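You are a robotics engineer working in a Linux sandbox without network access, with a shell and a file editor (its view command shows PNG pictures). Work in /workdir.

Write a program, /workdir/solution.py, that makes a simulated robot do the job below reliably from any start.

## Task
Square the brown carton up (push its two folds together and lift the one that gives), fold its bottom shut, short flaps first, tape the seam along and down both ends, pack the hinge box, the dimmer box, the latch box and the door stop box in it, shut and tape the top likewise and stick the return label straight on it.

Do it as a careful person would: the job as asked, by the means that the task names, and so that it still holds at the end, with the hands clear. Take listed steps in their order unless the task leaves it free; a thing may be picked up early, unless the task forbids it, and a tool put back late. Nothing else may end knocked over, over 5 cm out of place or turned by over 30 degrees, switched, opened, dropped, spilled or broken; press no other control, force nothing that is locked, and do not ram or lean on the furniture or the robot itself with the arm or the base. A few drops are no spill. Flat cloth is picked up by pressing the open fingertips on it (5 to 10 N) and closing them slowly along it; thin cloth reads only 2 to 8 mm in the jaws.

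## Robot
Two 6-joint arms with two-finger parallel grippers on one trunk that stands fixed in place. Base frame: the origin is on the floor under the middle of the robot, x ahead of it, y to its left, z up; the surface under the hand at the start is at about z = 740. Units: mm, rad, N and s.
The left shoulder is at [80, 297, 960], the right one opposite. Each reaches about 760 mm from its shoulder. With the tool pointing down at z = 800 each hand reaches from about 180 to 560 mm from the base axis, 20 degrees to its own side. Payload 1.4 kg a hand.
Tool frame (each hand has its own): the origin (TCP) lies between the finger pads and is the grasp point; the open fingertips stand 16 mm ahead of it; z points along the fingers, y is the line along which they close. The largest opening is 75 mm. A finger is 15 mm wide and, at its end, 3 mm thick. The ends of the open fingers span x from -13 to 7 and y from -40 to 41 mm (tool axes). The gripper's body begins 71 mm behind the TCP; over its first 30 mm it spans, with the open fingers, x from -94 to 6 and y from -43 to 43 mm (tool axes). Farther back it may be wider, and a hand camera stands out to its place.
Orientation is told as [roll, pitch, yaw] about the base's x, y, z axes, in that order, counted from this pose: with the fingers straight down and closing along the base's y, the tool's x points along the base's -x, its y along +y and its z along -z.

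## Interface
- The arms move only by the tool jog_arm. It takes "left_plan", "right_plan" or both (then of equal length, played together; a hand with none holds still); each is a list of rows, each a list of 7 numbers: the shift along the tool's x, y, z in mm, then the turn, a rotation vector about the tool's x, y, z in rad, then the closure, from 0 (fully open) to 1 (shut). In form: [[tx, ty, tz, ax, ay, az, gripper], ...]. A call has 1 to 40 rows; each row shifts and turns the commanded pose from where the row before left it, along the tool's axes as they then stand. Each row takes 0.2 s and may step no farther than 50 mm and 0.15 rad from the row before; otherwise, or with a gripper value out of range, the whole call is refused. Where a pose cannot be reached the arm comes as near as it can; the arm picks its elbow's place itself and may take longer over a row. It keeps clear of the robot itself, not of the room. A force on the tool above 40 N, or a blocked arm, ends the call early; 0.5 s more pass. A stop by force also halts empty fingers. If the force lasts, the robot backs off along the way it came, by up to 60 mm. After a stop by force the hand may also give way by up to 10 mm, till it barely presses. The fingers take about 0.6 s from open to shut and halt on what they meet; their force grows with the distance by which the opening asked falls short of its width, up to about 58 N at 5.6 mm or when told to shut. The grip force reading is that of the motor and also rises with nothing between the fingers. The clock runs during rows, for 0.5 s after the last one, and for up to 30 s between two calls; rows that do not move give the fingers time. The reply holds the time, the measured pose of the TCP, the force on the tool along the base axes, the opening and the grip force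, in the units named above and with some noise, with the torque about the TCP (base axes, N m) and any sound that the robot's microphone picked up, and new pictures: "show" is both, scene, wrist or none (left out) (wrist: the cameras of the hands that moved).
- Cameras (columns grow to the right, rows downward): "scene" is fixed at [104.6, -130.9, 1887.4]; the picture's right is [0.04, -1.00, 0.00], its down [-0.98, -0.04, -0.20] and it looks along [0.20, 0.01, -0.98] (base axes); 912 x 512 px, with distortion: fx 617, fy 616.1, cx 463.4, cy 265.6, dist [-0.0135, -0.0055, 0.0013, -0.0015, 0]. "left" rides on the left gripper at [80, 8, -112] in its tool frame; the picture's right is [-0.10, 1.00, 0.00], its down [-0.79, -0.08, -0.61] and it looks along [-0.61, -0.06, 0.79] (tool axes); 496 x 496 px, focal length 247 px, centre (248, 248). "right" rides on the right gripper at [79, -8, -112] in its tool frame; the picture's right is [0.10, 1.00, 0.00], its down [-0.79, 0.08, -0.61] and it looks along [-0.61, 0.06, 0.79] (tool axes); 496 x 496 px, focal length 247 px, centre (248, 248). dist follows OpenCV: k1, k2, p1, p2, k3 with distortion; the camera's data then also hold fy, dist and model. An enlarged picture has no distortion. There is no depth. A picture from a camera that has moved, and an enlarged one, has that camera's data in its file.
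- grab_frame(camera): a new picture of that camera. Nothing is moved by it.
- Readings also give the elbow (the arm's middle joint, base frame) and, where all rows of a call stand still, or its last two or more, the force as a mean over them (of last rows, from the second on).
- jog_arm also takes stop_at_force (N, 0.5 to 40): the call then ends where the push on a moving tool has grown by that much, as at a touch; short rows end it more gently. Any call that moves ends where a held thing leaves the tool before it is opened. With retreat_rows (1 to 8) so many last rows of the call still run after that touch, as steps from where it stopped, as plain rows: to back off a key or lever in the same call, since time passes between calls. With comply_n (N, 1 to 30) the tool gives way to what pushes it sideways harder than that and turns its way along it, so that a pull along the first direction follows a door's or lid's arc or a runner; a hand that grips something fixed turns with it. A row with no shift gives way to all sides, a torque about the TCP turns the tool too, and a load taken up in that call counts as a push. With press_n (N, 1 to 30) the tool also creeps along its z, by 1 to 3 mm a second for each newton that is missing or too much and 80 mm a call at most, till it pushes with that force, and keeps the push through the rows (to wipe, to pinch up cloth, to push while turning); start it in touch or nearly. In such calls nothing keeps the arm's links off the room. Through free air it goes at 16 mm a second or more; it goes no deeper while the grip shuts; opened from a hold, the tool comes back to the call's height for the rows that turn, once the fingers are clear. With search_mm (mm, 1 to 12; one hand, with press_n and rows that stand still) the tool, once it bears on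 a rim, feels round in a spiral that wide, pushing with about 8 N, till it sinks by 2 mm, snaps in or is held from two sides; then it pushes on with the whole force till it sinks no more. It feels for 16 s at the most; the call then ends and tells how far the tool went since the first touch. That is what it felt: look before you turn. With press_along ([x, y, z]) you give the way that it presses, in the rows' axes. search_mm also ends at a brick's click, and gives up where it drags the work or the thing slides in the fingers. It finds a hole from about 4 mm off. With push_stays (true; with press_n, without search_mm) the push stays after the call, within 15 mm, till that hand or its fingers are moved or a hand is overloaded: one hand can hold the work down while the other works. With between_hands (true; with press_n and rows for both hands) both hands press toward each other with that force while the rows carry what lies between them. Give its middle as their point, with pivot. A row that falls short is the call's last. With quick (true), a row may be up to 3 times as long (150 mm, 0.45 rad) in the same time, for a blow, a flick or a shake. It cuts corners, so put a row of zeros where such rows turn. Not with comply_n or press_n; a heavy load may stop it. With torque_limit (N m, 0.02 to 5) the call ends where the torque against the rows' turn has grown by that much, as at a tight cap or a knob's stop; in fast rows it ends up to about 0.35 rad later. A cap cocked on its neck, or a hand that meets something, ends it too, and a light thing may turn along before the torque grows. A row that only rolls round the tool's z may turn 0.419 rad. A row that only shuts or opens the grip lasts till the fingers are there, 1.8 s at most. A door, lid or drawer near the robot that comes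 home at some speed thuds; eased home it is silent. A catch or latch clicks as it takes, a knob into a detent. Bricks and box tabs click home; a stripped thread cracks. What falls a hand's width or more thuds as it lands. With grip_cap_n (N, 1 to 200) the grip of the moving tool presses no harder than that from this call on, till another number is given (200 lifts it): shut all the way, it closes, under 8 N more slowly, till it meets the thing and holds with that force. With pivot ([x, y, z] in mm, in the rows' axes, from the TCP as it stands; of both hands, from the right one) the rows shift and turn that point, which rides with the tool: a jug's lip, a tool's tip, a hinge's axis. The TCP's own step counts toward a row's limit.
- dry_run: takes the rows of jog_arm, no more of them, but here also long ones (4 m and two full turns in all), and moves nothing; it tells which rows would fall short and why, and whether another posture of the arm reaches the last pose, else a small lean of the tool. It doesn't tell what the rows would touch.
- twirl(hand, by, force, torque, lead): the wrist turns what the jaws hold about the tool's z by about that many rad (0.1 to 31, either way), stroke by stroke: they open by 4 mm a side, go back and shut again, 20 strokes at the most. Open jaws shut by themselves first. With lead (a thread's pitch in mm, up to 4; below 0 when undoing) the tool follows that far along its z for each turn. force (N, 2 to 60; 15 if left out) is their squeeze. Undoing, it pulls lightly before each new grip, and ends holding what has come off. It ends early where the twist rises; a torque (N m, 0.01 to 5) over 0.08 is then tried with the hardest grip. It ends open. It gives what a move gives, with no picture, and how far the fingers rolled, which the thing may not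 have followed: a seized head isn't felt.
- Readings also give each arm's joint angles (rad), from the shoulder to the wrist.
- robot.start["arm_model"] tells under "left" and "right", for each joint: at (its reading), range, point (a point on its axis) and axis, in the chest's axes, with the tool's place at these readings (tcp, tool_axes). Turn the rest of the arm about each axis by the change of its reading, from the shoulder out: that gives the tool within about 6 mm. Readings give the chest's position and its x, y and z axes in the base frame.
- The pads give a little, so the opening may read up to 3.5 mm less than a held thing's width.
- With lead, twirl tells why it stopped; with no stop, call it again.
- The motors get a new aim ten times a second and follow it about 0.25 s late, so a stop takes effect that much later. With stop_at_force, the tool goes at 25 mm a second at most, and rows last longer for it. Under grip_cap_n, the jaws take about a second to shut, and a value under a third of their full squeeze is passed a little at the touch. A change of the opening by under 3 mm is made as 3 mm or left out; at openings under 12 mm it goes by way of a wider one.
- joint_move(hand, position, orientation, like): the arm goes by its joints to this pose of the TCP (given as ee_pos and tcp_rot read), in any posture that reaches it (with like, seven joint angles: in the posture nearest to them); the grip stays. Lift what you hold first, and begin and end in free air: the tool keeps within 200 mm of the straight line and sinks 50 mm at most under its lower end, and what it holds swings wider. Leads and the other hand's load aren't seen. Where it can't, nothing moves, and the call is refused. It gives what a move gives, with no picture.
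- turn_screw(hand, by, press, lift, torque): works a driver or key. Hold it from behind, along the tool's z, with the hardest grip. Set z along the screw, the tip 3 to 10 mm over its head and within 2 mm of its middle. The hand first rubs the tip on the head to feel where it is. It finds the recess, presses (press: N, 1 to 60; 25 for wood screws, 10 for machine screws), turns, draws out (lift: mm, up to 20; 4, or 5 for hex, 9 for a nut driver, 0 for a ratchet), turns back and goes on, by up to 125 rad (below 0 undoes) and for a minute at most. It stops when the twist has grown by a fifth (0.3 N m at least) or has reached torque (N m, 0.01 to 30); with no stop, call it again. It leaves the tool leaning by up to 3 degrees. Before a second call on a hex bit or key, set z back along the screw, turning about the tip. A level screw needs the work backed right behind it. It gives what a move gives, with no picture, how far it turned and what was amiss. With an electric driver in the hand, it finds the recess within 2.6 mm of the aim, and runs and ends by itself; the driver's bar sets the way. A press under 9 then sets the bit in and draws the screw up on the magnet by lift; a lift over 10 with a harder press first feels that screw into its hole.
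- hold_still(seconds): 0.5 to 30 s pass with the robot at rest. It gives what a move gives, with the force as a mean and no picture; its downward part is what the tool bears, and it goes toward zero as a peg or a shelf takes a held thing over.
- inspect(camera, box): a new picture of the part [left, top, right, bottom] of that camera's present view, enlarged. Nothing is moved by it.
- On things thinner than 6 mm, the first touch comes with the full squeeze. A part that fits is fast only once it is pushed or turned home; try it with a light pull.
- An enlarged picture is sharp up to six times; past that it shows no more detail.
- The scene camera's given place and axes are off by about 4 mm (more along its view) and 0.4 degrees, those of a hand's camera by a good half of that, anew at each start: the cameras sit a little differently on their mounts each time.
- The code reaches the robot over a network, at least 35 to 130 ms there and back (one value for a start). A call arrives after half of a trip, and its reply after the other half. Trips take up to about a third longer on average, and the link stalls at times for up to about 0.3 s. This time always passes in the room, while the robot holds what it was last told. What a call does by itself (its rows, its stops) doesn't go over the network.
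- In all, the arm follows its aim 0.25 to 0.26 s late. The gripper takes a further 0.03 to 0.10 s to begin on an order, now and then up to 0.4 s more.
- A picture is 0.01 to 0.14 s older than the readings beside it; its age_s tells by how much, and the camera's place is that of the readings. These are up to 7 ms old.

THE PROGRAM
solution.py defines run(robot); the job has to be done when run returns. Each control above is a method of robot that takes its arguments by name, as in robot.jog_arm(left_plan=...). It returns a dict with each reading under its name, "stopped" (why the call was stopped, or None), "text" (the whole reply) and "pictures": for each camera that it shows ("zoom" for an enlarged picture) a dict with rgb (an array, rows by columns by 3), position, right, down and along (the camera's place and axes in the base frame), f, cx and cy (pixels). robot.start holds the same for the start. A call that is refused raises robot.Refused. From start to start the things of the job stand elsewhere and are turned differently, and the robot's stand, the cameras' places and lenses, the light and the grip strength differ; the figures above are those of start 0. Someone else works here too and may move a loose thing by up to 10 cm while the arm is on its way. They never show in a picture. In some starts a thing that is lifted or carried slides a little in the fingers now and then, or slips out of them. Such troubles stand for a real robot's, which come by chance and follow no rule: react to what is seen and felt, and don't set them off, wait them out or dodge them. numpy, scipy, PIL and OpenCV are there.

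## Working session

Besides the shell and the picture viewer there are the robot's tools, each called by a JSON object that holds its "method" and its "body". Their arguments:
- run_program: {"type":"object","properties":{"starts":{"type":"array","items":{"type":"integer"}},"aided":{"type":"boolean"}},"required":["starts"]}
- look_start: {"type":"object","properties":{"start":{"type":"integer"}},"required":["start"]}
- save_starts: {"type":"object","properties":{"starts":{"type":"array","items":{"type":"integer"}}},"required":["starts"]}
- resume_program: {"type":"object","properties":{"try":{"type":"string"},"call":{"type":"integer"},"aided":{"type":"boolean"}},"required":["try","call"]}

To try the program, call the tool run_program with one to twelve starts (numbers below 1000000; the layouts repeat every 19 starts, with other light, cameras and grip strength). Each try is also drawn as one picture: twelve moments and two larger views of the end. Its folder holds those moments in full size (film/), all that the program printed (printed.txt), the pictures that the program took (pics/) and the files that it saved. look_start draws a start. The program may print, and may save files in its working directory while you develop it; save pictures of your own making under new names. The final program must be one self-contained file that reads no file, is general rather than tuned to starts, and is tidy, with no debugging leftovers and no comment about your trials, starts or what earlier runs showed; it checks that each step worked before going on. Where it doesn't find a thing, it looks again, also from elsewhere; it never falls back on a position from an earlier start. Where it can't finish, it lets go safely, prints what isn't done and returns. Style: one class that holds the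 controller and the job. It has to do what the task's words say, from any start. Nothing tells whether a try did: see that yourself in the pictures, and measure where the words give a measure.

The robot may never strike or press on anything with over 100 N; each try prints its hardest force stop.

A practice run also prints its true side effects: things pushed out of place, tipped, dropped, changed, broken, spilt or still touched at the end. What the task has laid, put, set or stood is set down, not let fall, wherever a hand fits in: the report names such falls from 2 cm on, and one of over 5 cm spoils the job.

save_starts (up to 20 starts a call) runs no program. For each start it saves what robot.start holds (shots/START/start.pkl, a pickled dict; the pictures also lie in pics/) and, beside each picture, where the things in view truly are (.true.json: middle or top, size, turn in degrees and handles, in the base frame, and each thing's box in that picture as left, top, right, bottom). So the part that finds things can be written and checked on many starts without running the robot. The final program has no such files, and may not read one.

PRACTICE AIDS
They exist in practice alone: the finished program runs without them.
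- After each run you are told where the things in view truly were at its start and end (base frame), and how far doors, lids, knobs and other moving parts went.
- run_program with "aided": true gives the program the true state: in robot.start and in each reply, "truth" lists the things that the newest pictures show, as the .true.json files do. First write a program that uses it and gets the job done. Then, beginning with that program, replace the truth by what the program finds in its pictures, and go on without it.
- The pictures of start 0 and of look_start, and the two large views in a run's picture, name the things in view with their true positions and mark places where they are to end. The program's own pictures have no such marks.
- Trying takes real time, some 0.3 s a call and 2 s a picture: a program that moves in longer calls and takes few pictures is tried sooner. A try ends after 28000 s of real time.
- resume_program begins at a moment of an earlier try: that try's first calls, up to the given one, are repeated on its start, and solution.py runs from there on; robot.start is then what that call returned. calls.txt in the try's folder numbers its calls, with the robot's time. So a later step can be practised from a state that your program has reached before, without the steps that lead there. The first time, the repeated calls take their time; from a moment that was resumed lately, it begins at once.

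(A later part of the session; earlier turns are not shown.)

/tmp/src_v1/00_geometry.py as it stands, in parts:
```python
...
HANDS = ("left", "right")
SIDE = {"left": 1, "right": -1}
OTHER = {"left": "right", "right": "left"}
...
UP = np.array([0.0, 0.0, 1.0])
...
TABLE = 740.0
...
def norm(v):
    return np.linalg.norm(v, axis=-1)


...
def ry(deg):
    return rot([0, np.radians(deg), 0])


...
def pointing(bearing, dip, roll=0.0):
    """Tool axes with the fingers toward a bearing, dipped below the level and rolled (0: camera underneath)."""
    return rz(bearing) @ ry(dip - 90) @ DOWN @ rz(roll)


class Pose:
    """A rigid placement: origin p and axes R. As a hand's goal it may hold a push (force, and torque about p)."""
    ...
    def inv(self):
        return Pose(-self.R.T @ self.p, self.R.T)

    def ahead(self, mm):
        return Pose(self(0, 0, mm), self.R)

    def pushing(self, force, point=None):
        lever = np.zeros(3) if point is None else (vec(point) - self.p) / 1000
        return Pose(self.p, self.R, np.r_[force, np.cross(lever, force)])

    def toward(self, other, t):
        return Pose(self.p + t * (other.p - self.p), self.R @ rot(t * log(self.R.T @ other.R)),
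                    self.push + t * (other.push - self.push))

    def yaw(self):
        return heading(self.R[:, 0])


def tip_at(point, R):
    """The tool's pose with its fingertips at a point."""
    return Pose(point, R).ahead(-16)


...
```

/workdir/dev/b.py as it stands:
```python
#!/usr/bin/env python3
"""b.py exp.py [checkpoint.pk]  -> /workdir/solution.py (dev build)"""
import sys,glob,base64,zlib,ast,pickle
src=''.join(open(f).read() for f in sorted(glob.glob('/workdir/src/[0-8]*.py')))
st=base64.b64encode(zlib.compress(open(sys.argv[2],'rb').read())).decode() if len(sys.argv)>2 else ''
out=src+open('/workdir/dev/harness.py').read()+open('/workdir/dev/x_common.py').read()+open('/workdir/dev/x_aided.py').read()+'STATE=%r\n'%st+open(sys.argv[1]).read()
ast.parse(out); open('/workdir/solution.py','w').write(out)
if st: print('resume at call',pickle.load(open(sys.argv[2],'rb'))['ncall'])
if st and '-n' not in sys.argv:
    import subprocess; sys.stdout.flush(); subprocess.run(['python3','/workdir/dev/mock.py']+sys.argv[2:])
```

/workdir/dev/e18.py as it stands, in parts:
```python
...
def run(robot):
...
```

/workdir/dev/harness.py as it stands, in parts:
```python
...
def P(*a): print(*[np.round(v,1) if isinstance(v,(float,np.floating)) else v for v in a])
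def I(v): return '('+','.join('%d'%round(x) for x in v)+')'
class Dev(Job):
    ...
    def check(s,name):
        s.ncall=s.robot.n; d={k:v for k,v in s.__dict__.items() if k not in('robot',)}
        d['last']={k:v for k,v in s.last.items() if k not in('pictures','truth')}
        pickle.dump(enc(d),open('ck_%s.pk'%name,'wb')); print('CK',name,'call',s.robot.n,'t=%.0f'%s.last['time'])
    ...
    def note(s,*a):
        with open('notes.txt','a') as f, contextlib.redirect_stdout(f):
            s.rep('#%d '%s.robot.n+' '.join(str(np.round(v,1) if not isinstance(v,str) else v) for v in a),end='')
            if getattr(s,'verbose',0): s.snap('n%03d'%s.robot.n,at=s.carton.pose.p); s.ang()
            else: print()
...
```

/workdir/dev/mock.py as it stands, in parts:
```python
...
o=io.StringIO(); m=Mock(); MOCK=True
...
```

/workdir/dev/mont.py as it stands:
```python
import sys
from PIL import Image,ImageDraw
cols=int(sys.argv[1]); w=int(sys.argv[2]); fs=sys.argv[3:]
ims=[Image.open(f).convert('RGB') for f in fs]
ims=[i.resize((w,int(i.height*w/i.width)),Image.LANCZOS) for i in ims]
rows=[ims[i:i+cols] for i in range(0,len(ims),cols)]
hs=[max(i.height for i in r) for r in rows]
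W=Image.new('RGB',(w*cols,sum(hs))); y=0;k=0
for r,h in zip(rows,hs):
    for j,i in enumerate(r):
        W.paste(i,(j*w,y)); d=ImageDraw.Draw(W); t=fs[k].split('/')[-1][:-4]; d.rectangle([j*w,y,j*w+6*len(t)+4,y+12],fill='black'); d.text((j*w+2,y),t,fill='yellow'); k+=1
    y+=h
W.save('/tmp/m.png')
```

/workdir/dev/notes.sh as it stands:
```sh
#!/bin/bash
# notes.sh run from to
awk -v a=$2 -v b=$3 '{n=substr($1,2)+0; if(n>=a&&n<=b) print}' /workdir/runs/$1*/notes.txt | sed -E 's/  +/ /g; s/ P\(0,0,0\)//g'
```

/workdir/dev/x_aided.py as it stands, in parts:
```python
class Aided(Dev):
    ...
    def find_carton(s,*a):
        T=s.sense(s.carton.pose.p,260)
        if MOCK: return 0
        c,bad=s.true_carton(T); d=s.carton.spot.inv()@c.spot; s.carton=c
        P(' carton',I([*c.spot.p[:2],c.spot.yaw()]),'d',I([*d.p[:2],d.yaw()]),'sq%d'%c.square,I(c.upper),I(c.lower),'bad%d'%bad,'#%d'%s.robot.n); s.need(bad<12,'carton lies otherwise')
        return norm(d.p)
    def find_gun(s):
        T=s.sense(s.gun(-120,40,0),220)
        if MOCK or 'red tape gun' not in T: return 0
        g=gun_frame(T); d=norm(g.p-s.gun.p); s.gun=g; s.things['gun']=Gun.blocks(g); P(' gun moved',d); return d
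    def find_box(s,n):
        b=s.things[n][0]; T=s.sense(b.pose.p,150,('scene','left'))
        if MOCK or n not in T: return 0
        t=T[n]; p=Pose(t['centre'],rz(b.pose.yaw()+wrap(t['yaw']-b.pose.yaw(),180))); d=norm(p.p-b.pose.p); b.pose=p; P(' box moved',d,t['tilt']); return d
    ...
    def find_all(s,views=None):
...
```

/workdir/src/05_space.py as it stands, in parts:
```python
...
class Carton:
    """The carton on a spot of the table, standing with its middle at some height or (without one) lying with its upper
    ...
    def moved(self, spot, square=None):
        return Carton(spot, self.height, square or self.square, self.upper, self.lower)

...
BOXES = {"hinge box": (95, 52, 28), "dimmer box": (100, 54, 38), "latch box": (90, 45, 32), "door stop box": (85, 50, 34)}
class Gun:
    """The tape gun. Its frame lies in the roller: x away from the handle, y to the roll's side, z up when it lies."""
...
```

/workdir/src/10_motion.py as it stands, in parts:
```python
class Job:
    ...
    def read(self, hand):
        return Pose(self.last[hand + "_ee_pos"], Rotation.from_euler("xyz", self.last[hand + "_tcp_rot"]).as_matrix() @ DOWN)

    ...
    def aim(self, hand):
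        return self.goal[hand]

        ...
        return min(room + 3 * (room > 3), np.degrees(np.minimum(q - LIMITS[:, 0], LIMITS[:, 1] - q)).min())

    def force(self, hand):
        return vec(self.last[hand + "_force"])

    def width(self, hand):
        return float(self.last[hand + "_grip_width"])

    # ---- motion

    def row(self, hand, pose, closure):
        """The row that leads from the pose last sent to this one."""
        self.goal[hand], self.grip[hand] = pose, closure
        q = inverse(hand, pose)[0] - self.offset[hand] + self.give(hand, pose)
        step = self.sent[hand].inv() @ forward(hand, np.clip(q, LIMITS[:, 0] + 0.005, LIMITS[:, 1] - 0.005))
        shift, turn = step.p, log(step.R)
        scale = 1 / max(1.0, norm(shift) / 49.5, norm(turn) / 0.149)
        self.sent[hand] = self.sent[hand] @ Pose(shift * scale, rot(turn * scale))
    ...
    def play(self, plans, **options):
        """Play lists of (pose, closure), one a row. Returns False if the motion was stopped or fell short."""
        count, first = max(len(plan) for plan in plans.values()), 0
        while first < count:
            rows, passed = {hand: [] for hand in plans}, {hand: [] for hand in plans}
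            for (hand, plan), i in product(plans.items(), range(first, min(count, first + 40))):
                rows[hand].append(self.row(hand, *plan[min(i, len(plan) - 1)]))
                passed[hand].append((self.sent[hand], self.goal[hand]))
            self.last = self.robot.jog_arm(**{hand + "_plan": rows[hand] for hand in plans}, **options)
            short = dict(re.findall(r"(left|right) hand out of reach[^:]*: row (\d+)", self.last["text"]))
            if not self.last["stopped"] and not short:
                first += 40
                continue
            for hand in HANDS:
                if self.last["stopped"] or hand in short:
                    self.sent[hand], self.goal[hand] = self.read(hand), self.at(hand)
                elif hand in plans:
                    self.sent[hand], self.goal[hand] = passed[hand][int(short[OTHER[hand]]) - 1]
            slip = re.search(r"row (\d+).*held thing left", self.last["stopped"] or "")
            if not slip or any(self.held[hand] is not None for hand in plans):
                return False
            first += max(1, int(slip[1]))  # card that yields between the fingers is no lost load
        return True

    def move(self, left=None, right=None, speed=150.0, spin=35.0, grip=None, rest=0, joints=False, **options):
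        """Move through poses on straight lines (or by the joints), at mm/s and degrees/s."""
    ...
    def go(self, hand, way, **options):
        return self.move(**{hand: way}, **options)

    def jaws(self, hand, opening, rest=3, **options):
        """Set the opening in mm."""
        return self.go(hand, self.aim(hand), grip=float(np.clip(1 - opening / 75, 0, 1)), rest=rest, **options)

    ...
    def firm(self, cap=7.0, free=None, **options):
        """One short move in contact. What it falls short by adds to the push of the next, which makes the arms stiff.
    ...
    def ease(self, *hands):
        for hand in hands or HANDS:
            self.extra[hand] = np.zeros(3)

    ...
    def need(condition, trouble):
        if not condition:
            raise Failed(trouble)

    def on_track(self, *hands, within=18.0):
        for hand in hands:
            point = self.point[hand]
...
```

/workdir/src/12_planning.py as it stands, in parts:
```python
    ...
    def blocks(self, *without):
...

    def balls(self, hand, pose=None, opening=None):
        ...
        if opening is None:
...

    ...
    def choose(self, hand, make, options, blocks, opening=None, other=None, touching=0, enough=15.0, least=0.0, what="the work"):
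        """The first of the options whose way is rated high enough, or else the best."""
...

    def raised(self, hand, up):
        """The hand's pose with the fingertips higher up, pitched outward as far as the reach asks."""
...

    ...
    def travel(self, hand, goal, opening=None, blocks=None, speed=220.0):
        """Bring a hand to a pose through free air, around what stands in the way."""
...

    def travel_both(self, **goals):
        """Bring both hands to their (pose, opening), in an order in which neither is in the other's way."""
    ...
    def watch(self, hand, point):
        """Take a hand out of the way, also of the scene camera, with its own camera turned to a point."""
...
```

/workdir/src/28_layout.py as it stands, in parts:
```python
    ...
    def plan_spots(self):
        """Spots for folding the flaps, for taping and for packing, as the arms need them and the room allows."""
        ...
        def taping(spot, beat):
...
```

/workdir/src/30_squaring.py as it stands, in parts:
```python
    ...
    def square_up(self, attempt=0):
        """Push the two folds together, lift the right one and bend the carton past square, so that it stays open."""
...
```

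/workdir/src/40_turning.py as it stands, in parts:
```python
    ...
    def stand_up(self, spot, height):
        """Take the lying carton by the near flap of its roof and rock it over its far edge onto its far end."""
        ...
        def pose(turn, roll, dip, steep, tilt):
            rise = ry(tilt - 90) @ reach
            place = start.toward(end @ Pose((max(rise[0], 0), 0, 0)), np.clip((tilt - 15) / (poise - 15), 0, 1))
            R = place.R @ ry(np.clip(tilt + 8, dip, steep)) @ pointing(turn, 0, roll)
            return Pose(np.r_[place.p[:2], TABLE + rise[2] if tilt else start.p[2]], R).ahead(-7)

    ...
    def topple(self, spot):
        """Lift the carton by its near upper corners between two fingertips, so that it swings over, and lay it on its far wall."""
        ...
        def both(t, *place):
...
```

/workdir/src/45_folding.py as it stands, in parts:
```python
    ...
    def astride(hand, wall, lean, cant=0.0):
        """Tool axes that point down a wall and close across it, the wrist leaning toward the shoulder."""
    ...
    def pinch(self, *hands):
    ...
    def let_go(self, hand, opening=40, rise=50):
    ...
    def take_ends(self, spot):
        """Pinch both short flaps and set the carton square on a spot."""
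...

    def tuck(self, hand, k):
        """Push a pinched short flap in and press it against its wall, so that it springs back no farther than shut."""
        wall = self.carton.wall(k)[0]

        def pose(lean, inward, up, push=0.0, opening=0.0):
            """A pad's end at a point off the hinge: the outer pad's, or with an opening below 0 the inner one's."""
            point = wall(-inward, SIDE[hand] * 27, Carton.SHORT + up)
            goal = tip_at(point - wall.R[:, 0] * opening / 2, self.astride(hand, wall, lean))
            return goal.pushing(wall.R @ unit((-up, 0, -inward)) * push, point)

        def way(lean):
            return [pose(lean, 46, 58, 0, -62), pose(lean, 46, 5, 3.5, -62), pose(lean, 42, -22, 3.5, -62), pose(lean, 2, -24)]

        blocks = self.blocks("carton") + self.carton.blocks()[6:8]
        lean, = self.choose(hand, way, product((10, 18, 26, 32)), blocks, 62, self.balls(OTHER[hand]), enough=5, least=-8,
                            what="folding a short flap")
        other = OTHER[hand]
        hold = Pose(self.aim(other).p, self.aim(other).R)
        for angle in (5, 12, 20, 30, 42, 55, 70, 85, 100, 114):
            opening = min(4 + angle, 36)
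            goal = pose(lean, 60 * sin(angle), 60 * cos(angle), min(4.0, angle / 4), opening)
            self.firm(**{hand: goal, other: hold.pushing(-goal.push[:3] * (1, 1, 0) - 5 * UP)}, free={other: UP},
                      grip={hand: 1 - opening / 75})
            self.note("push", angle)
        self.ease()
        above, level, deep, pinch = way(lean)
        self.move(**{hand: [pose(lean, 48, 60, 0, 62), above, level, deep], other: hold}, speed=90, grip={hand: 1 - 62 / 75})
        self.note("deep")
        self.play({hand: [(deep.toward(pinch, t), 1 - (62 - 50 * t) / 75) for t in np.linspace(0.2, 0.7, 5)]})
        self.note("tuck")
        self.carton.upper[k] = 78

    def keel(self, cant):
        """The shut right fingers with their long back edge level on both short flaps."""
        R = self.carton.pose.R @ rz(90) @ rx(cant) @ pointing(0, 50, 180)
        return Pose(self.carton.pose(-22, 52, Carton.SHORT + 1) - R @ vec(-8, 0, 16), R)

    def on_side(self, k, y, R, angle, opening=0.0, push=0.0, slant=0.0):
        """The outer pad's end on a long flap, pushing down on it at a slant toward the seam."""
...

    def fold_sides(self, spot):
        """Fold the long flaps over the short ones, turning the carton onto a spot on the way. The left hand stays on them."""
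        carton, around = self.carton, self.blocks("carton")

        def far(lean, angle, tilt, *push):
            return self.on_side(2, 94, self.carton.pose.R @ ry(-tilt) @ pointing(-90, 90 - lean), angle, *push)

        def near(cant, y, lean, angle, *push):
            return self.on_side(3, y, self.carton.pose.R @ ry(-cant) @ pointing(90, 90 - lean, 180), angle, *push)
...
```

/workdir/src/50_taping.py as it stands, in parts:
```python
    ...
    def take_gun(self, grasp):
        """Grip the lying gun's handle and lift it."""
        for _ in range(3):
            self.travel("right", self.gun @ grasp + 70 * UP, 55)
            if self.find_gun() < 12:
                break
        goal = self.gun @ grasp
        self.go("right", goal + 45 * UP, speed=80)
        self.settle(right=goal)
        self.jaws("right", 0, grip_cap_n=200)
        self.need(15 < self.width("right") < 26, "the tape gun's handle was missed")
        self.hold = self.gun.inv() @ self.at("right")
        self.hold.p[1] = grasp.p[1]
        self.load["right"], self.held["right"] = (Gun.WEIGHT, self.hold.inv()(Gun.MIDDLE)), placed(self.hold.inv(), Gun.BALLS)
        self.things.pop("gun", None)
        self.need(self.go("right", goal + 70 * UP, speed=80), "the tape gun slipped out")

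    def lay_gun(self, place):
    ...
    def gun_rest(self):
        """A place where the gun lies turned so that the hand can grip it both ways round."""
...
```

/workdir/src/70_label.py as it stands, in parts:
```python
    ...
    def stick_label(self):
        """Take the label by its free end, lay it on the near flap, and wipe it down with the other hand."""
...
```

```bash
cd /workdir && python3 - <<'E'
p='src/45_folding.py'; s=open(p).read()
i=s.index('    def tuck'); j=s.index('    def keel')
s=s[:i]+'''    def tuck(self, hand, k):
        """Push a pinched short flap in, far enough past shut to make up for its springing back. The other hand holds the carton."""
        wall, other = self.carton.wall(k)[0], OTHER[hand]
        hold = self.aim(other).ahead(0)

        def pose(lean, angle):
            radius, opening = np.interp(angle, (100, 134), (60, 36)), min(4 + angle, 36)
            flap = self.carton.flap(k, 1, angle)
            point = flap(0, SIDE[hand] * 27, radius)
            goal = tip_at(point - wall.R[:, 0] * opening / 2, self.astride(hand, wall, lean))
            return goal.pushing(-flap.R[:, 0] * min(240, 15 * angle) / radius, point)

        lean, = self.choose(hand, lambda lean: [pose(lean, a) for a in (30, 85, 134)], product((10, 18, 26, 32)),
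                            self.blocks("carton") + self.carton.blocks()[6:8], 36, self.balls(other), enough=5, least=-8, what="a short flap")
        for angle in (5, 12, 20, 30, 42, 55, 70, 85, 100, 112, 122, 130, 134):
            goal = pose(lean, angle)
            self.firm(**{hand: goal, other: hold.pushing(-goal.push[:3] * (1, 1, 0) - 5 * UP)}, free={other: UP},
                      grip={hand: 1 - min(4 + angle, 36) / 75})
            self.note("push", angle)
            self.on_track(hand)
        self.ease()
        self.move(**{hand: [pose(lean, 112), pose(lean, 85).ahead(0)], other: hold}, speed=90)
        self.let_go(hand, 36, 100)
        self.carton.upper[k] = 78

'''+s[j:]
i=s.index('    def fold_sides')
s=s[:i]+'''    def on_far(self, lean, angle, tilt, *push):
        return self.on_side(2, 94, self.carton.pose.R @ ry(-tilt) @ pointing(-90, 90 - lean), angle, *push)

    def on_near(self, cant, y, lean, angle, *push):
        return self.on_side(3, y, self.carton.pose.R @ ry(-cant) @ pointing(90, 90 - lean, 180), angle, *push)

    def fold_in(self):
        """Fold the short flaps in and the far flap half over them, and turn the carton onto the spot for taping.
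        The hands stay on the long flaps."""
        self.take_ends(self.fold_spot)
        self.tuck("left", 0)
        carton, around, far, near = self.carton, self.blocks("carton"), self.on_far, self.on_near

        def turned(pose, t=1.0):
            turn = carton.spot.toward(self.tape_spot, t) @ carton.spot.inv()
            return Pose(turn(pose.p), turn.R @ pose.R, np.r_[turn.R @ pose.push[:3], turn.R @ pose.push[3:]])

        lean, = self.choose("left", lambda lean: [far(lean, 0, 0), far(lean, 42, 42), turned(far(lean, 42, 42))],
                            product((42, 36, 30, 24)), around, 20, enough=6, what="the far flap")
        self.travel("left", far(lean, 0, 0) + 45 * UP, 56)
        self.go("left", far(lean, 0, 0), speed=70)
        self.pinch("left")
        self.tuck("right", 1)
        keel = self.keel(*self.choose("right", lambda cant: [self.keel(cant) + up * UP for up in (100, 0)], product((0, -8, -14)),
                                      around + carton.blocks()[6:8], 0, enough=4, least=-8, what="the short flaps"))
        self.travel("right", keel + 100 * UP, 0)
        self.go("right", [keel + 15 * UP, keel + 2 * UP], speed=70)
        self.go("left", [far(lean, angle, angle, 0, 6, 8) for angle in range(0, 43, 6)], speed=60, spin=25)
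        self.note("far")
        self.go("right", [keel + 15 * UP, keel + 95 * UP])
        carton.upper[2] = 42
        option = self.choose("right", lambda *o: [near(25, *o[1:], 0).ahead(-40), near(*o, 0), turned(near(*o, 0))],
                             product((12, 18, 25), (-35, -55, -70), (0, 10, -10, 20)), around, 40, enough=10, what="the near flap")
        self.travel("right", near(25, *option[1:], 0).ahead(-40), 50)
        self.go("right", [near(*option, 0), near(*option, -option[0])], speed=70)
        self.pinch("right")
        self.move(**{h: [turned(self.aim(h), t) for t in np.linspace(0.125, 1, 8)] for h in HANDS}, speed=50, spin=15, rest=1)
        self.carton = carton.moved(self.tape_spot)
        self.note("turned")

    def press_shut(self):
        """Press the long flaps down, the far one first. The left hand stays on both."""
        carton, around, far, near = self.carton, self.blocks("carton"), self.on_far, self.on_near
        begin = carton.upper.copy()
        lean, = self.choose("left", lambda lean: [far(lean, 42, 42), far(lean, 90, -10)], product((42, 36, 30, 24)), around, 20, enough=6,
                            what="the far flap")
        option = self.choose("right", lambda *o: [near(*o, a) for a in (begin[3], 90)], product((12, 18, 25), (-35, -55, -70), (0, 10, -10, 20)),
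                             around, 40, enough=10, what="the near flap")
        hold = self.aim("right") if self.grip["right"] == 1 else None
        if not hold:
            self.travel_both(left=(far(lean, begin[2], 36, 30) + 50 * UP, 30), right=(near(25, *option[1:], begin[3], 36) + 40 * UP, 36))
        for angle in (42, 46, 52, 60, 70, 80, 90, 91, 92):
            if angle >= begin[2] if hold else angle > max(50, begin[2]):
                opening = np.interp(angle, (42, 46, 60, 91, 92), (0, 20, 36, 36, 0))
                goal = far(lean, min(angle, 91), np.interp(angle, (46, 90), (42, -10)), opening, 8, (0.85 if hold else 0.4) * (90 - angle))
                helper = {"right": hold.pushing(-goal.push[:3] * (0.7, 0.7, 0) - 4 * UP)} if hold else {}
                self.firm(left=goal, **helper, grip={"left": 1 - opening / 75}, free={"right": UP})
                self.note("far", angle)
                self.on_track("left")
        self.ease()
        carton.upper[2], hold = 90, far(lean, 90, -10)
        self.move(left=hold.pushing(-20 * UP, hold(0, 0, 16)), right=near(*option, begin[3]) + 6 * UP, grip={"right": 1 - 36 / 75}, rest=1)
        for angle in (0, 8, 16, 26, 38, 50, 64, 78, 90, 90):
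            if angle >= begin[3]:
                goal = near(*option, angle, 36, min(8, 3 + angle / 6), 0.55 * (90 - angle))
                self.firm(right=goal, left=hold.pushing(-goal.push[:3] * (0.6, 0.6, 0) - 20 * UP, hold(0, 0, 16)),
                          free={"left": UP, "right": carton.flap(3, 1, angle).R[:, 2]})
                self.note("near", angle)
                self.on_track("left", "right", within=25)
        self.ease()
        self.go("left", far(lean, 90, -10, 0, 8))
        self.go("left", far(lean, 90, -10, 44, 8), grip=1 - 44 / 75, speed=50, rest=1)
        self.move(left=far(lean, 90, 0, 44).pushing(-18 * UP, carton.pose(0, 94, 52)))
        self.go("right", [self.aim("right").ahead(0), self.raised("right", 50)], speed=80)
        self.note("pin")
        carton.upper[:] = 90
'''
open(p,'w').write(s)

p='src/40_turning.py'; s=open(p).read()
s=s.replace('''            return Pose(np.r_[place.p[:2], TABLE + rise[2] if tilt else start.p[2]], R).ahead(-7)''','''            bearing = np.interp(tilt, (poise - 8, poise, 80, 90), (0, 11, 8, 0))
            return Pose(np.r_[place.p[:2], TABLE + rise[2] - bearing if tilt else start.p[2]], R).ahead(-7)''')
open(p,'w').write(s)

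p='src/10_motion.py'; s=open(p).read()
s=s.replace('''            for hand in HANDS:
                if self.last["stopped"] or hand in short:''','''            stopped = self.last["stopped"] or ""
            pressing = {h: self.goal[h] for h in HANDS if h not in plans and self.goal[h].push.any()}
            for hand in HANDS:
                if stopped or hand in short:''')
s=s.replace('''            slip = re.search(r"row (\\d+).*held thing left", self.last["stopped"] or "")
''','''            if stopped and pressing:
                self.move(**pressing)
            slip = re.search(r"row (\\d+).*held thing left", stopped)
''')
open(p,'w').write(s)

p='src/50_taping.py'; s=open(p).read()
s=s.replace('''        self.need(self.go("right", goal + 70 * UP, speed=80), "the tape gun slipped out")
''','''        self.go("right", goal + 70 * UP, speed=80, rest=2)
        self.need(self.holds("right", 22), "the tape gun slipped out")
''')
open(p,'w').write(s)
p='src/10_motion.py'; s=open(p).read()
s=s.replace('''    # ---- motion
''','''    def holds(self, hand, width):
        return abs(self.width(hand) - width) < 5 and self.last[hand + "_grasp_force"] > 4

    # ---- motion
''')
open(p,'w').write(s)
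E
cat > dev/x_flow.py <<'E'
def look(s):
    for h in HANDS: s.watch(h,s.carton.pose.p)
    s.find_carton()
def gun(s,g):
    for i in range(3):
        try: return s.take_gun(g)
        except Failed as e:
            P('FAILED',e); s.load['right']=s.held['right']=None; s.jaws('right',75); s.find_gun()
def pack(s):
    for across,first in ((1,1),(-1,1),(1,0),(-1,0)):
        for i in range(4):
            out=[n for n in BOXES if np.abs(s.carton.pose.inv()(s.things[n][0].pose.p)/Carton.HALF).max()>1]
            if i==0: n=min(out,key=lambda n:norm(s.things[n][0].pose.p-(60,300,760)))
            if n not in out: break
            s.pack(n,across,first); s.find_box(n)
def init(s): s.find_all(); s.plan_spots(); P(*[I([*p.p[:2],p.yaw()]) for p in (s.fold_spot,s.tape_spot,s.pack_spot)])
def turn(s): s.rest=s.gun_rest(); gun(s,Gun.FOREHAND); s.lay_gun(s.rest)
def top(s): s.topple(s.pack_spot@Pose((35,0,0))); s.flipped=True; look(s)
def shut(s): s.fold_in(); s.press_shut(); gun(s,Gun.BACKHAND)
def tape(s): s.tape(); s.lay_gun(s.rest); look(s)
STEPS=dict(cal=None,sq=lambda s:(init(s),s.square_up(),look(s),turn(s)),stand=lambda s:(s.stand_up(Pose(s.fold_spot.p,s.carton.spot.R),Carton.ON_FLAPS),look(s)),shut0=shut,taped0=tape,lying=top,
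   up=lambda s:(s.stand_up(s.pack_spot,Carton.ON_BOTTOM),look(s)),packed=lambda s:(pack(s),look(s)),shut1=shut,taped1=tape,home=lambda s:(gun(s,Gun.FOREHAND),s.lay_gun(s.gun_home)),label=lambda s:(s.stick_label(),look(s)))
def flow(robot,a,b,verbose='all'):
    s=Aided(robot); K=list(STEPS)
    for k in K[K.index(a)+1:K.index(b)+1]:
        s.verbose=verbose=='all' or k in verbose.split(); STEPS[k](s); s.check(k)
    return s
E
sed -i "s#+'STATE=%r#+open('/workdir/dev/x_flow.py').read()+'STATE=%r#" dev/b.py
cat > dev/f.sh <<'E'
#!/bin/bash
# f.sh run from to [verbose steps] [-n]
echo "def run(robot): flow(robot,'$2','$3','${4:-all}')" > /tmp/flow.py
python3 /workdir/dev/b.py /tmp/flow.py /workdir/runs/$1*/ck_$2.pk $5 | grep -v '^# '
E
chmod +x dev/f.sh; dev/f.sh 006_start8 cal up "stand shut0 taped0 lying up"
```

```text
resume at call 24
mock: 330 s
```

{"method": "resume_program", "body": {"try": "006_start8", "call": 24, "aided": true}}

```text
start 8: the program crashed; ended at 366 s after 316 calls; force stops 0; side effects: none; picture: runs/061_start8/film.png
truly, at the start (base frame, mm): brown carton middle [353.0, 120.0, 742.0], turned -89.0 degrees; hinge box middle [352.0, 436.0, 754.0], turned -103.0 degrees; brown carton inside top [308.0, 119.0, 828.0], turned -89.0 degrees; dimmer box middle [543.0, 418.0, 759.0], turned -9.0 degrees; latch box middle [405.0, 316.0, 756.0], turned 115.0 degrees; door stop box middle [550.0, 297.0, 757.0], turned -1.0 degrees; return label middle [464.0, -403.0, 815.0], turned -89.0 degrees; brown carton back bottom flap middle [262.0, -52.0, 752.0], turned to 0.0 degrees (shut 90.0, open 0.0); brown carton back wall middle [356.0, -50.0, 752.0], turned to 178.0 degrees (shut 90.0, open 0.0); brown carton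 front bottom flap middle [259.0, 118.0, 742.0], turned to 0.0 degrees (shut 90.0, open 0.0); brown carton left bottom flap middle [262.0, 153.0, 749.0], turned to 0.0 degrees (shut 90.0, open 0.0); brown carton back top flap middle [450.0, -48.0, 752.0], turned to 0.0 degrees (shut 90.0, open 0.0); brown carton left wall middle [352.0, 155.0, 749.0], turned to 2.0 degrees (shut 90.0, open 0.0); brown carton front top flap middle [447.0, 122.0, 742.0], turned to 0.0 degrees (shut 90.0, open 0.0); brown carton left top flap middle [442.0, 157.0, 749.0], turned to 0.0 degrees (shut 90.0, open 0.0); red tape gun middle [379.0, -271.0, 769.0], turned 3.0 degrees
truly, at the end (base frame, mm): brown carton middle [697.0, -274.0, 876.0], turned 41.0 degrees; hinge box middle [352.0, 436.0, 754.0], turned -103.0 degrees; brown carton inside top [639.0, -209.0, 921.0], turned 41.0 degrees; dimmer box middle [543.0, 418.0, 759.0], turned -9.0 degrees; latch box middle [405.0, 316.0, 756.0], turned 115.0 degrees; door stop box middle [550.0, 297.0, 757.0], turned -1.0 degrees; return label middle [464.0, -403.0, 815.0], turned -89.0 degrees; brown carton left bottom flap middle [580.0, -261.0, 925.0], turned to 87.6 degrees (shut 90.0, open 0.0); brown carton left wall middle [548.0, -289.0, 876.0], turned to 89.8 degrees (shut 90.0, open 0.0); red tape gun middle [326.0, -333.0, 769.0], turned 38.0 degrees; brown carton back bottom flap middle [605.0, -169.0, 953.0], turned to 53.0 degrees (shut 90.0, open 0.0); brown carton back wall middle [582.0, -143.0, 876.0], turned to 90.2 degrees (shut 90.0, open 0.0); brown carton left top flap middle [548.0, -289.0, 787.0], turned to -0.0 degrees (shut 90.0, open 0.0); label feeder middle [490.0, -403.0, 777.0], turned -89.0 degrees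; brown carton front bottom flap middle [674.0, -248.0, 953.0], turned to 53.2 degrees (shut 90.0, open 0.0); brown carton back top flap middle [582.0, -143.0, 783.0], turned to -0.4 degrees (shut 90.0, open 0.0)
truly, parts that move: brown carton back bottom flap turns from 90 (shut) to 0 (open) degrees: 0 at the start, -17.1 to 90.3 on the way, 53 at the end; brown carton back wall turns from 90 (shut) to 0 (open) degrees: 178 at the start, 45 to 178 on the way, 90.2 at the end; brown carton front bottom flap turns from 90 (shut) to 0 (open) degrees: 0 at the start, -11.5 to 90.3 on the way, 53.2 at the end; brown carton left bottom flap turns from 90 (shut) to 0 (open) degrees: 0 at the start, -0.2 to 144.5 on the way, 87.6 at the end; brown carton back top flap turns from 90 (shut) to 0 (open) degrees: 0 at the start, -5.9 to 2.1 on the way, -0.4 at the end; brown carton left wall turns from 90 (shut) to 0 (open) degrees: 2 at the start, 2 to 135 on the way, 89.8 at the end; brown carton front top flap turns from 90 (shut) to 0 (open) degrees: 0 at the start, 0 to 2.7 on the way, 0.3 at the end; brown carton left top flap turns from 90 (shut) to 0 (open) degrees: 0 at the start, 0 to 0 on the way, -0 at the end
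(425,5,22) (455,-20,57) (405,85,12)
 carton (353,122,1) d (0,2,0) sq2 (0,0,0,0) (0,0,0,0) bad4 #32
 carton (350,51,1) d (-5,11,0) sq79 (0,0,0,0) (0,0,0,0) bad0 #66
 gun moved 0.0
CK sq call 84 t=98
 carton (478,22,0) d (53,17,-1) sq66 (0,0,-5,0) (0,0,0,0) bad1 #97
CK stand call 97 t=123
 gun moved 7.2
CK shut0 call 223 t=257
 carton (454,-28,56) d (-7,-4,-1) sq87 (90,90,90,90) (0,0,0,0) bad1 #226
 carton (639,-209,131) d (-49,-254,75) sq89 (88,90,53,53) (0,0,0,0) bad1 #340
CK taped0 call 340 t=366
!! left the carton's ends [42, -10] -260 (0.0s)
Traceback (most recent call last):
  File "solution.py", line 1656, in run
    def run(robot): flow(robot,'cal','up','stand shut0 taped0 lying up')
                    ~~~~^^^^^^^^^^^^^^^^^^^^^^^^^^^^^^^^^^^^^^^^^^^^^^^^
  File "solution.py", line 1653, in flow
    s.verbose=verbose=='all' or k in verbose.split(); STEPS[k](s); s.check(k)
                                                      ~~~~~~~~^^^
  File "solution.py", line 1645, in top
    def top(s): s.topple(s.pack_spot@Pose((35,0,0))); s.flipped=True; look(s)
                ~~~~~~~~^^^^^^^^^^^^^^^^^^^^^^^^^^^^
  File "solution.py", line 993, in topple
    styles = {h: (style(h, (25, 10, 40, -10, 55, 70), (first + 45 * UP, 15), (first,), (high,)),
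                  ~~~~~^^^^^^^^^^^^^^^^^^^^^^^^^^^^^^^^^^^^^^^^^^^^^^^^^^^^^^^^^^^^^^^^^^^^^^^^
  File "solution.py", line 990, in style
    return vec(self.choose(hand, lambda *o: [goal(hand, *o, *place) for place in places], product((42, 52), leans),
               ~~~~~~~~~~~^^^^^^^^^^^^^^^^^^^^^^^^^^^^^^^^^^^^^^^^^^^^^^^^^^^^^^^^^^^^^^^^^^^^^^^^^^^^^^^^^^^^^^^^^
  File "solution.py", line 1494, in choose
    if r<least and not MOCK: raise Failed('no room for %s'%k.get('what'))
                             ^^^^^^^^^^^^^^^^^^^^^^^^^^^^^^^^^^^^^^^^^^^^
<run_path>.Failed: no room for the carton's ends
```

```bash
cd /workdir && dev/notes.sh 061 85 340 | sed -E 's/ (lbf|rbf|Bbf|fbf)=90//g; s/ lw=(8[7-9]|9[01])//' | awk 'NR==1||NR>=11&&NR<=15||NR>=26' | cut -c1-150
```

```text
#88 poised |l e(1,0,0) w75 |r e(-1,-1,9) w3 Bbf=-2 lw=66 (302,56,848) -90.0
#121 push 112 |l e(2,-4,-5) P(-1,2,-4) w37 |r e(1,-3,-4) P(2,-2,-5) w3 Bbf=-5 lbf=117 (346,-32,876) -69.0
#123 push 122 |l e(-1,-1,-4) P(-2,3,-3) w37 |r e(1,-3,-4) P(2,-3,-5) w3 Bbf=-5 lbf=129 (345,-32,876) -69.0
#125 push 130 |l e(-3,2,-3) P(-2,5,-2) w37 |r e(0,-4,-4) P(3,-4,-5) w3 Bbf=-5 lbf=141 (345,-32,876) -69.0
#127 push 134 |l e(-3,1,-4) P(-3,5,-2) w37 |r e(0,-4,-4) P(3,-4,-5) w3 Bbf=-5 lbf=144 (345,-31,876) -69.0
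#135 push 5 |l e(-2,-1,-2) P(0,-1,-5) w3 |r e(1,2,2) P(0,1,0) w9 lbf=79 rbf=2 (340,-26,876) -68.0
#157 push 130 |l e(0,3,-2) P(0,3,-5) w3 |r e(-2,1,-7) P(1,-4,-3) w37 lbf=79 lw=92 rbf=133 (345,-38,876) -68.0
#159 push 134 |l e(0,2,-2) P(0,4,-5) w3 |r e(0,-1,-4) P(2,-5,-2) w37 lbf=79 lw=92 rbf=134 (347,-40,876) -67.0
#166 far |l e(-4,-4,-2) P(-1,0,-6) w3 |r e(-1,2,8) w0 Bbf=40 ftf=2 lbf=86 rbf=86 (339,-35,877) -68.0
#172 turned |l e(-2,-5,-1) P(0,-1,-6) w3 |r e(-2,0,-1) w3 Bbf=41 fbf=-10 lbf=85 rbf=87 (403,-98,876) -34.0
#174 far 42 |l e(-3,-7,-2) P(-3,-4,-6) w3 |r e(-2,2,-1) P(2,3,-4) w3 Bbf=41 fbf=-10 lbf=85 rbf=87 (403,-98,876) -34.0
#176 far 46 |l e(-2,-5,-2) P(-2,-3,-6) w20 |r e(-2,1,-1) P(2,3,-4) w3 Bbf=44 fbf=-10 lbf=85 rbf=87 (403,-98,876) -34.0
#178 far 52 |l e(-1,-3,-2) P(-1,-2,-6) w28 |r e(-2,1,-1) P(2,2,-4) w3 Bbf=49 fbf=-10 lbf=86 rbf=88 (403,-98,876) -34.0
#180 far 60 |l e(1,0,0) P(-1,-1,-7) w36 |r e(-2,0,-1) P(2,2,-4) w3 Bbf=55 fbf=-10 lbf=87 rbf=88 (403,-98,876) -34.0
#182 far 70 |l e(1,1,-2) P(-1,0,-7) w36 |r e(-2,-1,-1) P(2,1,-4) w3 Bbf=70 fbf=-10 lbf=88 rbf=88 (403,-98,876) -34.0
#184 far 80 |l e(-1,10,-7) P(0,1,-7) w36 |r e(-1,-1,-2) P(1,0,-4) w3 Bbf=84 fbf=-10 lbf=89 rbf=89 (404,-98,876) -33.0
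#186 far 90 |l e(2,12,-1) P(0,1,-6) w36 |r e(-2,-1,-1) P(1,0,-4) w3 fbf=-10 (403,-98,876) -33.0
#188 far 91 |l e(2,9,1) P(1,-1,-7) w36 |r e(-2,-2,-1) P(1,0,-4) w3 fbf=-10 (403,-99,876) -33.0
#190 far 92 |l e(0,2,3) P(1,-2,-8) w0 |r e(-3,-4,-2) P(1,0,-4) w2 fbf=-10 (401,-102,876) -33.0
#193 near 8 |l e(-3,7,-8) P(-1,-2,-20) w0 |r e(-1,-2,-2) P(2,3,-3) w36 fbf=7 (403,-100,876) -33.0
#195 near 16 |l e(-1,7,-6) P(0,-3,-20) w0 |r e(-3,-4,-3) P(2,3,-4) w36 fbf=11 (404,-98,876) -33.0
#197 near 26 |l e(-1,7,-5) P(0,-5,-20) w0 |r e(-3,-5,-4) P(3,4,-6) w36 Btf=2 fbf=19 (404,-97,876) -33.0
#199 near 38 |l e(0,6,-5) P(1,-6,-20) w0 |r e(-2,-3,-5) P(3,4,-7) w36 Btf=2 fbf=35 (404,-98,876) -33.0
#201 near 50 |l e(0,5,-5) P(2,-7,-20) w0 |r e(-2,-2,-8) P(2,4,-8) w36 fbf=52 (403,-99,876) -33.0
#203 near 64 |l e(-1,3,-4) P(2,-7,-20) w0 |r e(-4,-5,-8) P(1,2,-8) w36 fbf=66 (402,-100,876) -33.0
#205 near 78 |l e(-1,3,-4) P(3,-7,-20) w0 |r e(-5,-7,-7) P(1,1,-7) w36 fbf=81 ftf=2 (402,-101,876) -33.0
#207 near 90 |l e(-1,2,-4) P(3,-6,-20) w0 |r e(-6,-8,-3) P(0,0,-6) w36 ftf=2 (402,-101,876) -33.0
#209 near 90 |l e(-1,2,-4) P(3,-6,-20) w0 |r e(-6,-8,-3) P(0,0,-6) w36 ftf=2 (402,-101,876) -33.0
#214 pin |l e(1,6,-4) P(0,0,-18) w44 |r e(0,-2,-3) w36 (404,-98,876) -33.0
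#230 roll -149.4 6 [ -4.8 -143.2 -5.3] |l e(0,6,-4) P(0,0,-18) w44 |r e(-8,-1,-11) w22 (404,-98,876) -33.0
#232 roll -140.4 6 [ -4.3 -139.1 3.8] |l e(0,4,-3) P(0,-1,-18) w44 |r e(-3,-3,-2) P(0,0,1) w22 (403,-99,876) -33.0
#234 roll -136.4 6 [ -1.1 -136.2 4.2] |l e(0,4,-3) P(1,-1,-18) w44 |r e(-1,-1,-2) P(0,0,1) w22 (403,-100,876) -33.0
#236 roll -132.4 6 [ -1.7 -133.2 7.2] |l e(0,3,-3) P(2,-2,-18) w44 |r e(0,-2,1) P(-1,1,1) w22 (403,-100,876) -33.0
#238 roll -131.4 6 [ -1.4 -130. 6.2] |l e(0,3,-2) P(3,-4,-18) w44 |r e(-2,0,0) P(-4,3,1) w22 (403,-100,876) -33.0
#240 roll -131.4 6 [ -0.8 -126.8 6.1] |l e(0,2,-2) P(4,-4,-18) w44 |r e(-4,2,0) P(-5,5,0) w22 (402,-100,876) -33.0
#242 roll -131.4 15 [ -1.5 -128.4 11.1] |l e(0,2,-2) P(3,-4,-18) w44 |r e(-3,0,-4) P(-4,4,1) w22 (402,-101,876) -33.0
#244 roll -131.4 24 [ -0.2 -128.5 23.9] |l e(0,1,-2) P(3,-5,-18) w44 |r e(-2,1,0) P(-4,4,2) w22 (402,-101,876) -33.0
#246 roll -131.4 33 [ 0.8 -128.4 31.7] |l e(0,1,-1) P(3,-5,-18) w44 |r e(-2,2,-1) P(-4,4,2) w22 (402,-101,876) -33.0
#248 roll -131.4 41 [ 0.7 -128.8 42.6] |l e(0,0,-1) P(3,-5,-18) w44 |r e(-2,2,2) P(-4,4,2) w22 (402,-101,876) -33.0
#250 roll -131.4 47 [ 1.8 -127.7 50.9] |l e(0,0,-1) P(4,-5,-18) w44 |r e(-2,3,4) P(-4,4,2) w22 (402,-101,876) -33.0
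#252 roll -131.4 53 [ 4.1 -125.3 58.6] |l e(0,0,-2) P(3,-5,-18) w44 |r e(-3,7,6) P(-3,3,1) w22 (402,-101,876) -33.0
#254 roll -131.4 58 [ 2.3 -125.3 61.5] |l e(-1,1,-2) P(2,-4,-18) w44 |r e(-4,5,4) P(-1,2,1) w22 (402,-101,876) -33.0
#256 roll -131.4 64 [ 0.3 -122.8 64.2] |l e(-1,1,-2) P(2,-4,-18) w44 |r e(-7,5,0) P(0,1,1) w22 (402,-101,876) -33.0
#258 roll -128.4 70.2 [ -0.6 -127.3 66.6] |l e(-1,1,-2) P(2,-4,-18) w44 |r e(-1,0,-4) P(0,1,1) w22 (402,-102,876) -33.0
#260 roll -118.4 69.2 [ -0.1 -114.7 65.5] |l e(-1,0,-2) P(2,-4,-18) w44 |r e(-3,2,-4) w22 (401,-102,876) -33.0
#262 roll -114 64.2 [ 1.3 -113.2 65.3] |l e(-1,0,-2) P(2,-4,-18) w44 |r e(0,2,1) P(0,0,1) w22 (401,-102,876) -33.0
#264 roll -113 64.2 [ 0.8 -111.4 64.1] |l e(-1,0,-2) P(3,-4,-18) w44 |r e(-1,2,0) P(0,0,-2) w22 (401,-102,876) -33.0
#266 roll -112 64.2 [ -1.5 -109.3 62.2] |l e(0,0,-2) P(3,-5,-18) w44 |r e(-3,0,-2) P(-1,0,-6) w22 (401,-102,876) -33.0
#268 roll -98 64.2 [ -1.6 -102.1 62.5] |l e(0,0,-2) P(3,-5,-18) w44 |r e(3,-4,-2) P(0,0,-6) w22 (401,-102,876) -33.0
#270 roll -80 64.2 [ -0.7 -83.1 62.5] |l e(0,0,-2) P(3,-5,-18) w44 |r e(2,-2,-2) P(0,1,-6) w22 (401,-102,876) -33.0
#272 roll -60 64.2 [ -0. -61.5 62.8] |l e(0,0,-2) P(3,-5,-18) w44 |r e(1,-1,-1) P(0,1,-6) w22 (401,-102,876) -33.0
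#274 roll -40 64.2 [ 0.8 -40.8 63. ] |l e(0,0,-2) P(3,-5,-18) w44 |r e(1,0,-1) P(0,1,-6) w22 (401,-102,876) -33.0
#276 roll -20 64.2 [ -0.7 -20.1 63.3] |l e(0,0,-2) P(3,-5,-18) w44 |r e(0,-1,-1) P(-1,1,-6) w22 (401,-102,876) -33.0
#278 roll 0 64.2 [ 0.5 -1.2 63.1] |l e(0,0,-2) P(3,-5,-18) w44 |r e(1,0,-1) P(-1,1,-6) w22 (401,-102,876) -33.0
#283 roll 0 64.2 [ 2.5 8.3 63.1] |l e(1,5,-5) P(0,0,-16) w0 |r e(-6,7,-1) P(-1,1,-6) w22 fbf=53 (402,-101,876) -33.0
#285 roll 20 64.2 [-0.7 18.2 63.3] |l e(0,3,-5) P(0,-1,-16) w0 |r e(1,-2,-1) P(0,0,-6) w22 fbf=53 (402,-101,876) -33.0
#287 roll 40 64.2 [-2.8 39.2 62.5] |l e(0,3,-5) P(0,-2,-16) w0 |r e(-1,-3,-2) P(0,0,-6) w22 fbf=53 (402,-101,876) -33.0
#289 roll 60 64.2 [-1.5 59.6 62.9] |l e(0,3,-5) P(0,-2,-16) w0 |r e(-1,-1,-1) P(0,1,-6) w22 fbf=53 (402,-101,876) -33.0
#291 roll 80 64.2 [ 0.2 82.5 62.8] |l e(-1,3,-5) P(1,-3,-16) w0 |r e(-2,2,-1) P(0,1,-6) w22 fbf=53 (402,-102,876) -33.0
#293 roll 97 64.2 [-0.1 97.3 62.9] |l e(-1,3,-5) P(1,-3,-16) w0 |r e(0,0,-1) P(1,1,-6) w22 fbf=53 (402,-102,876) -33.0
#295 roll 108 64.2 [ -1.1 106.7 63.1] |l e(-1,2,-5) P(1,-4,-16) w0 |r e(0,-2,-1) P(1,1,-6) w22 fbf=53 (401,-102,876) -33.0
#297 roll 113 64.2 [ -0.7 111.6 63.2] |l e(-1,1,-4) P(1,-4,-16) w0 |r e(1,-1,-1) P(1,1,-6) w22 fbf=53 (401,-103,876) -33.0
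#299 roll 114 66.2 [ 2.5 111.1 70.7] |l e(-2,1,-4) P(1,-4,-16) w0 |r e(4,0,4) P(1,1,1) w22 Bbf=86 Btf=-2 fbf=53 lbf=89 rbf=89 (400,-103,876) -33.0
#301 roll 134.4 67.2 [ 2.5 135. 70.3] |l e(-2,0,-3) P(1,-4,-16) w0 |r e(1,2,3) P(1,1,1) w22 Bbf=78 Btf=-3 fbf=53 lbf=88 rbf=89 (400,-105,876) -33.0
#303 roll 140.4 56.2 [ 2.1 139.8 59.7] |l e(-2,0,-3) P(1,-4,-16) w0 |r e(2,1,3) P(1,1,0) w22 Bbf=77 Btf=-3 fbf=53 lbf=88 rbf=89 (400,-105,876) -33.0
#305 roll 139.4 42 [ -0.6 139.9 43. ] |l e(-2,0,-3) P(1,-4,-16) w0 |r e(-1,0,1) P(1,0,0) w22 Bbf=77 Btf=-3 fbf=53 lbf=88 rbf=89 (400,-105,876) -33.0
#307 roll 136.4 40 [ -0.3 138.6 40.3] |l e(-2,0,-3) P(2,-4,-16) w0 |r e(-2,1,0) P(1,1,0) w22 Bbf=77 Btf=-3 fbf=53 lbf=88 rbf=89 (400,-105,876) -33.0
#309 roll 131.4 40 [ 2.5 135.4 39.2] |l e(-2,0,-3) P(1,-4,-16) w0 |r e(-2,4,-1) P(3,0,-1) w22 Bbf=76 Btf=-3 fbf=53 lbf=88 rbf=89 (400,-105,876) -33.0
#311 roll 131.4 40 [ -6.1 120.9 39.2] |l e(-1,-5,-3) P(0,-3,-16) w0 |r e(5,-11,-1) P(6,-3,0) w22 Bbf=71 Btf=-5 fbf=53 lbf=89 lw=92 rbf=88 (419,-118,87
#313 roll 131.4 32 [ -4.8 121.7 35.3] |l e(-1,-5,-3) P(0,-2,-16) w0 |r e(5,-9,3) P(7,-2,-1) w22 Bbf=71 Btf=-5 fbf=53 lbf=89 lw=92 rbf=88 (419,-118,876
#315 roll 131.4 24 [ -1.2 122.3 25.6] |l e(0,-3,-3) P(0,-2,-16) w0 |r e(7,-6,2) P(8,0,-2) w22 Bbf=71 Btf=-5 fbf=53 lbf=89 lw=92 rbf=88 (419,-118,876) 
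#317 roll 131.4 15 [ 0.4 122.5 16.7] |l e(0,-2,-3) P(0,-1,-16) w0 |r e(8,-5,2) P(8,0,-3) w22 Bbf=71 Btf=-5 fbf=53 lbf=89 lw=92 rbf=88 (420,-117,876) -
#319 roll 131.4 8 [ 0.9 123.3 8.7] |l e(0,-2,-3) P(0,-1,-16) w0 |r e(7,-4,1) P(8,0,-3) w22 Bbf=71 Btf=-5 fbf=53 lbf=89 lw=92 rbf=88 (420,-117,876) -31
#321 roll 137.4 8 [ 10.1 129. 14.8] |l e(1,-2,-3) P(1,-1,-16) w0 |r e(13,4,7) P(6,2,-3) w22 Bbf=76 Btf=-4 fbf=53 lbf=89 lw=92 rbf=88 (420,-117,876) -3
#323 roll 151.4 25 [ 2.4 160.6 17. ] |l e(1,-2,-3) P(2,-1,-16) w0 |r e(-6,7,-8) P(2,2,-2) w22 Bbf=73 Btf=-4 fbf=53 lbf=89 lw=92 rbf=88 (420,-116,876) 
```

```bash
cd /workdir/runs/061_start8 && python3 ../../dev/mont.py 2 700 n214.png n278.png n283.png n323.png film/10* film/11*
```

```text
(no output)
```

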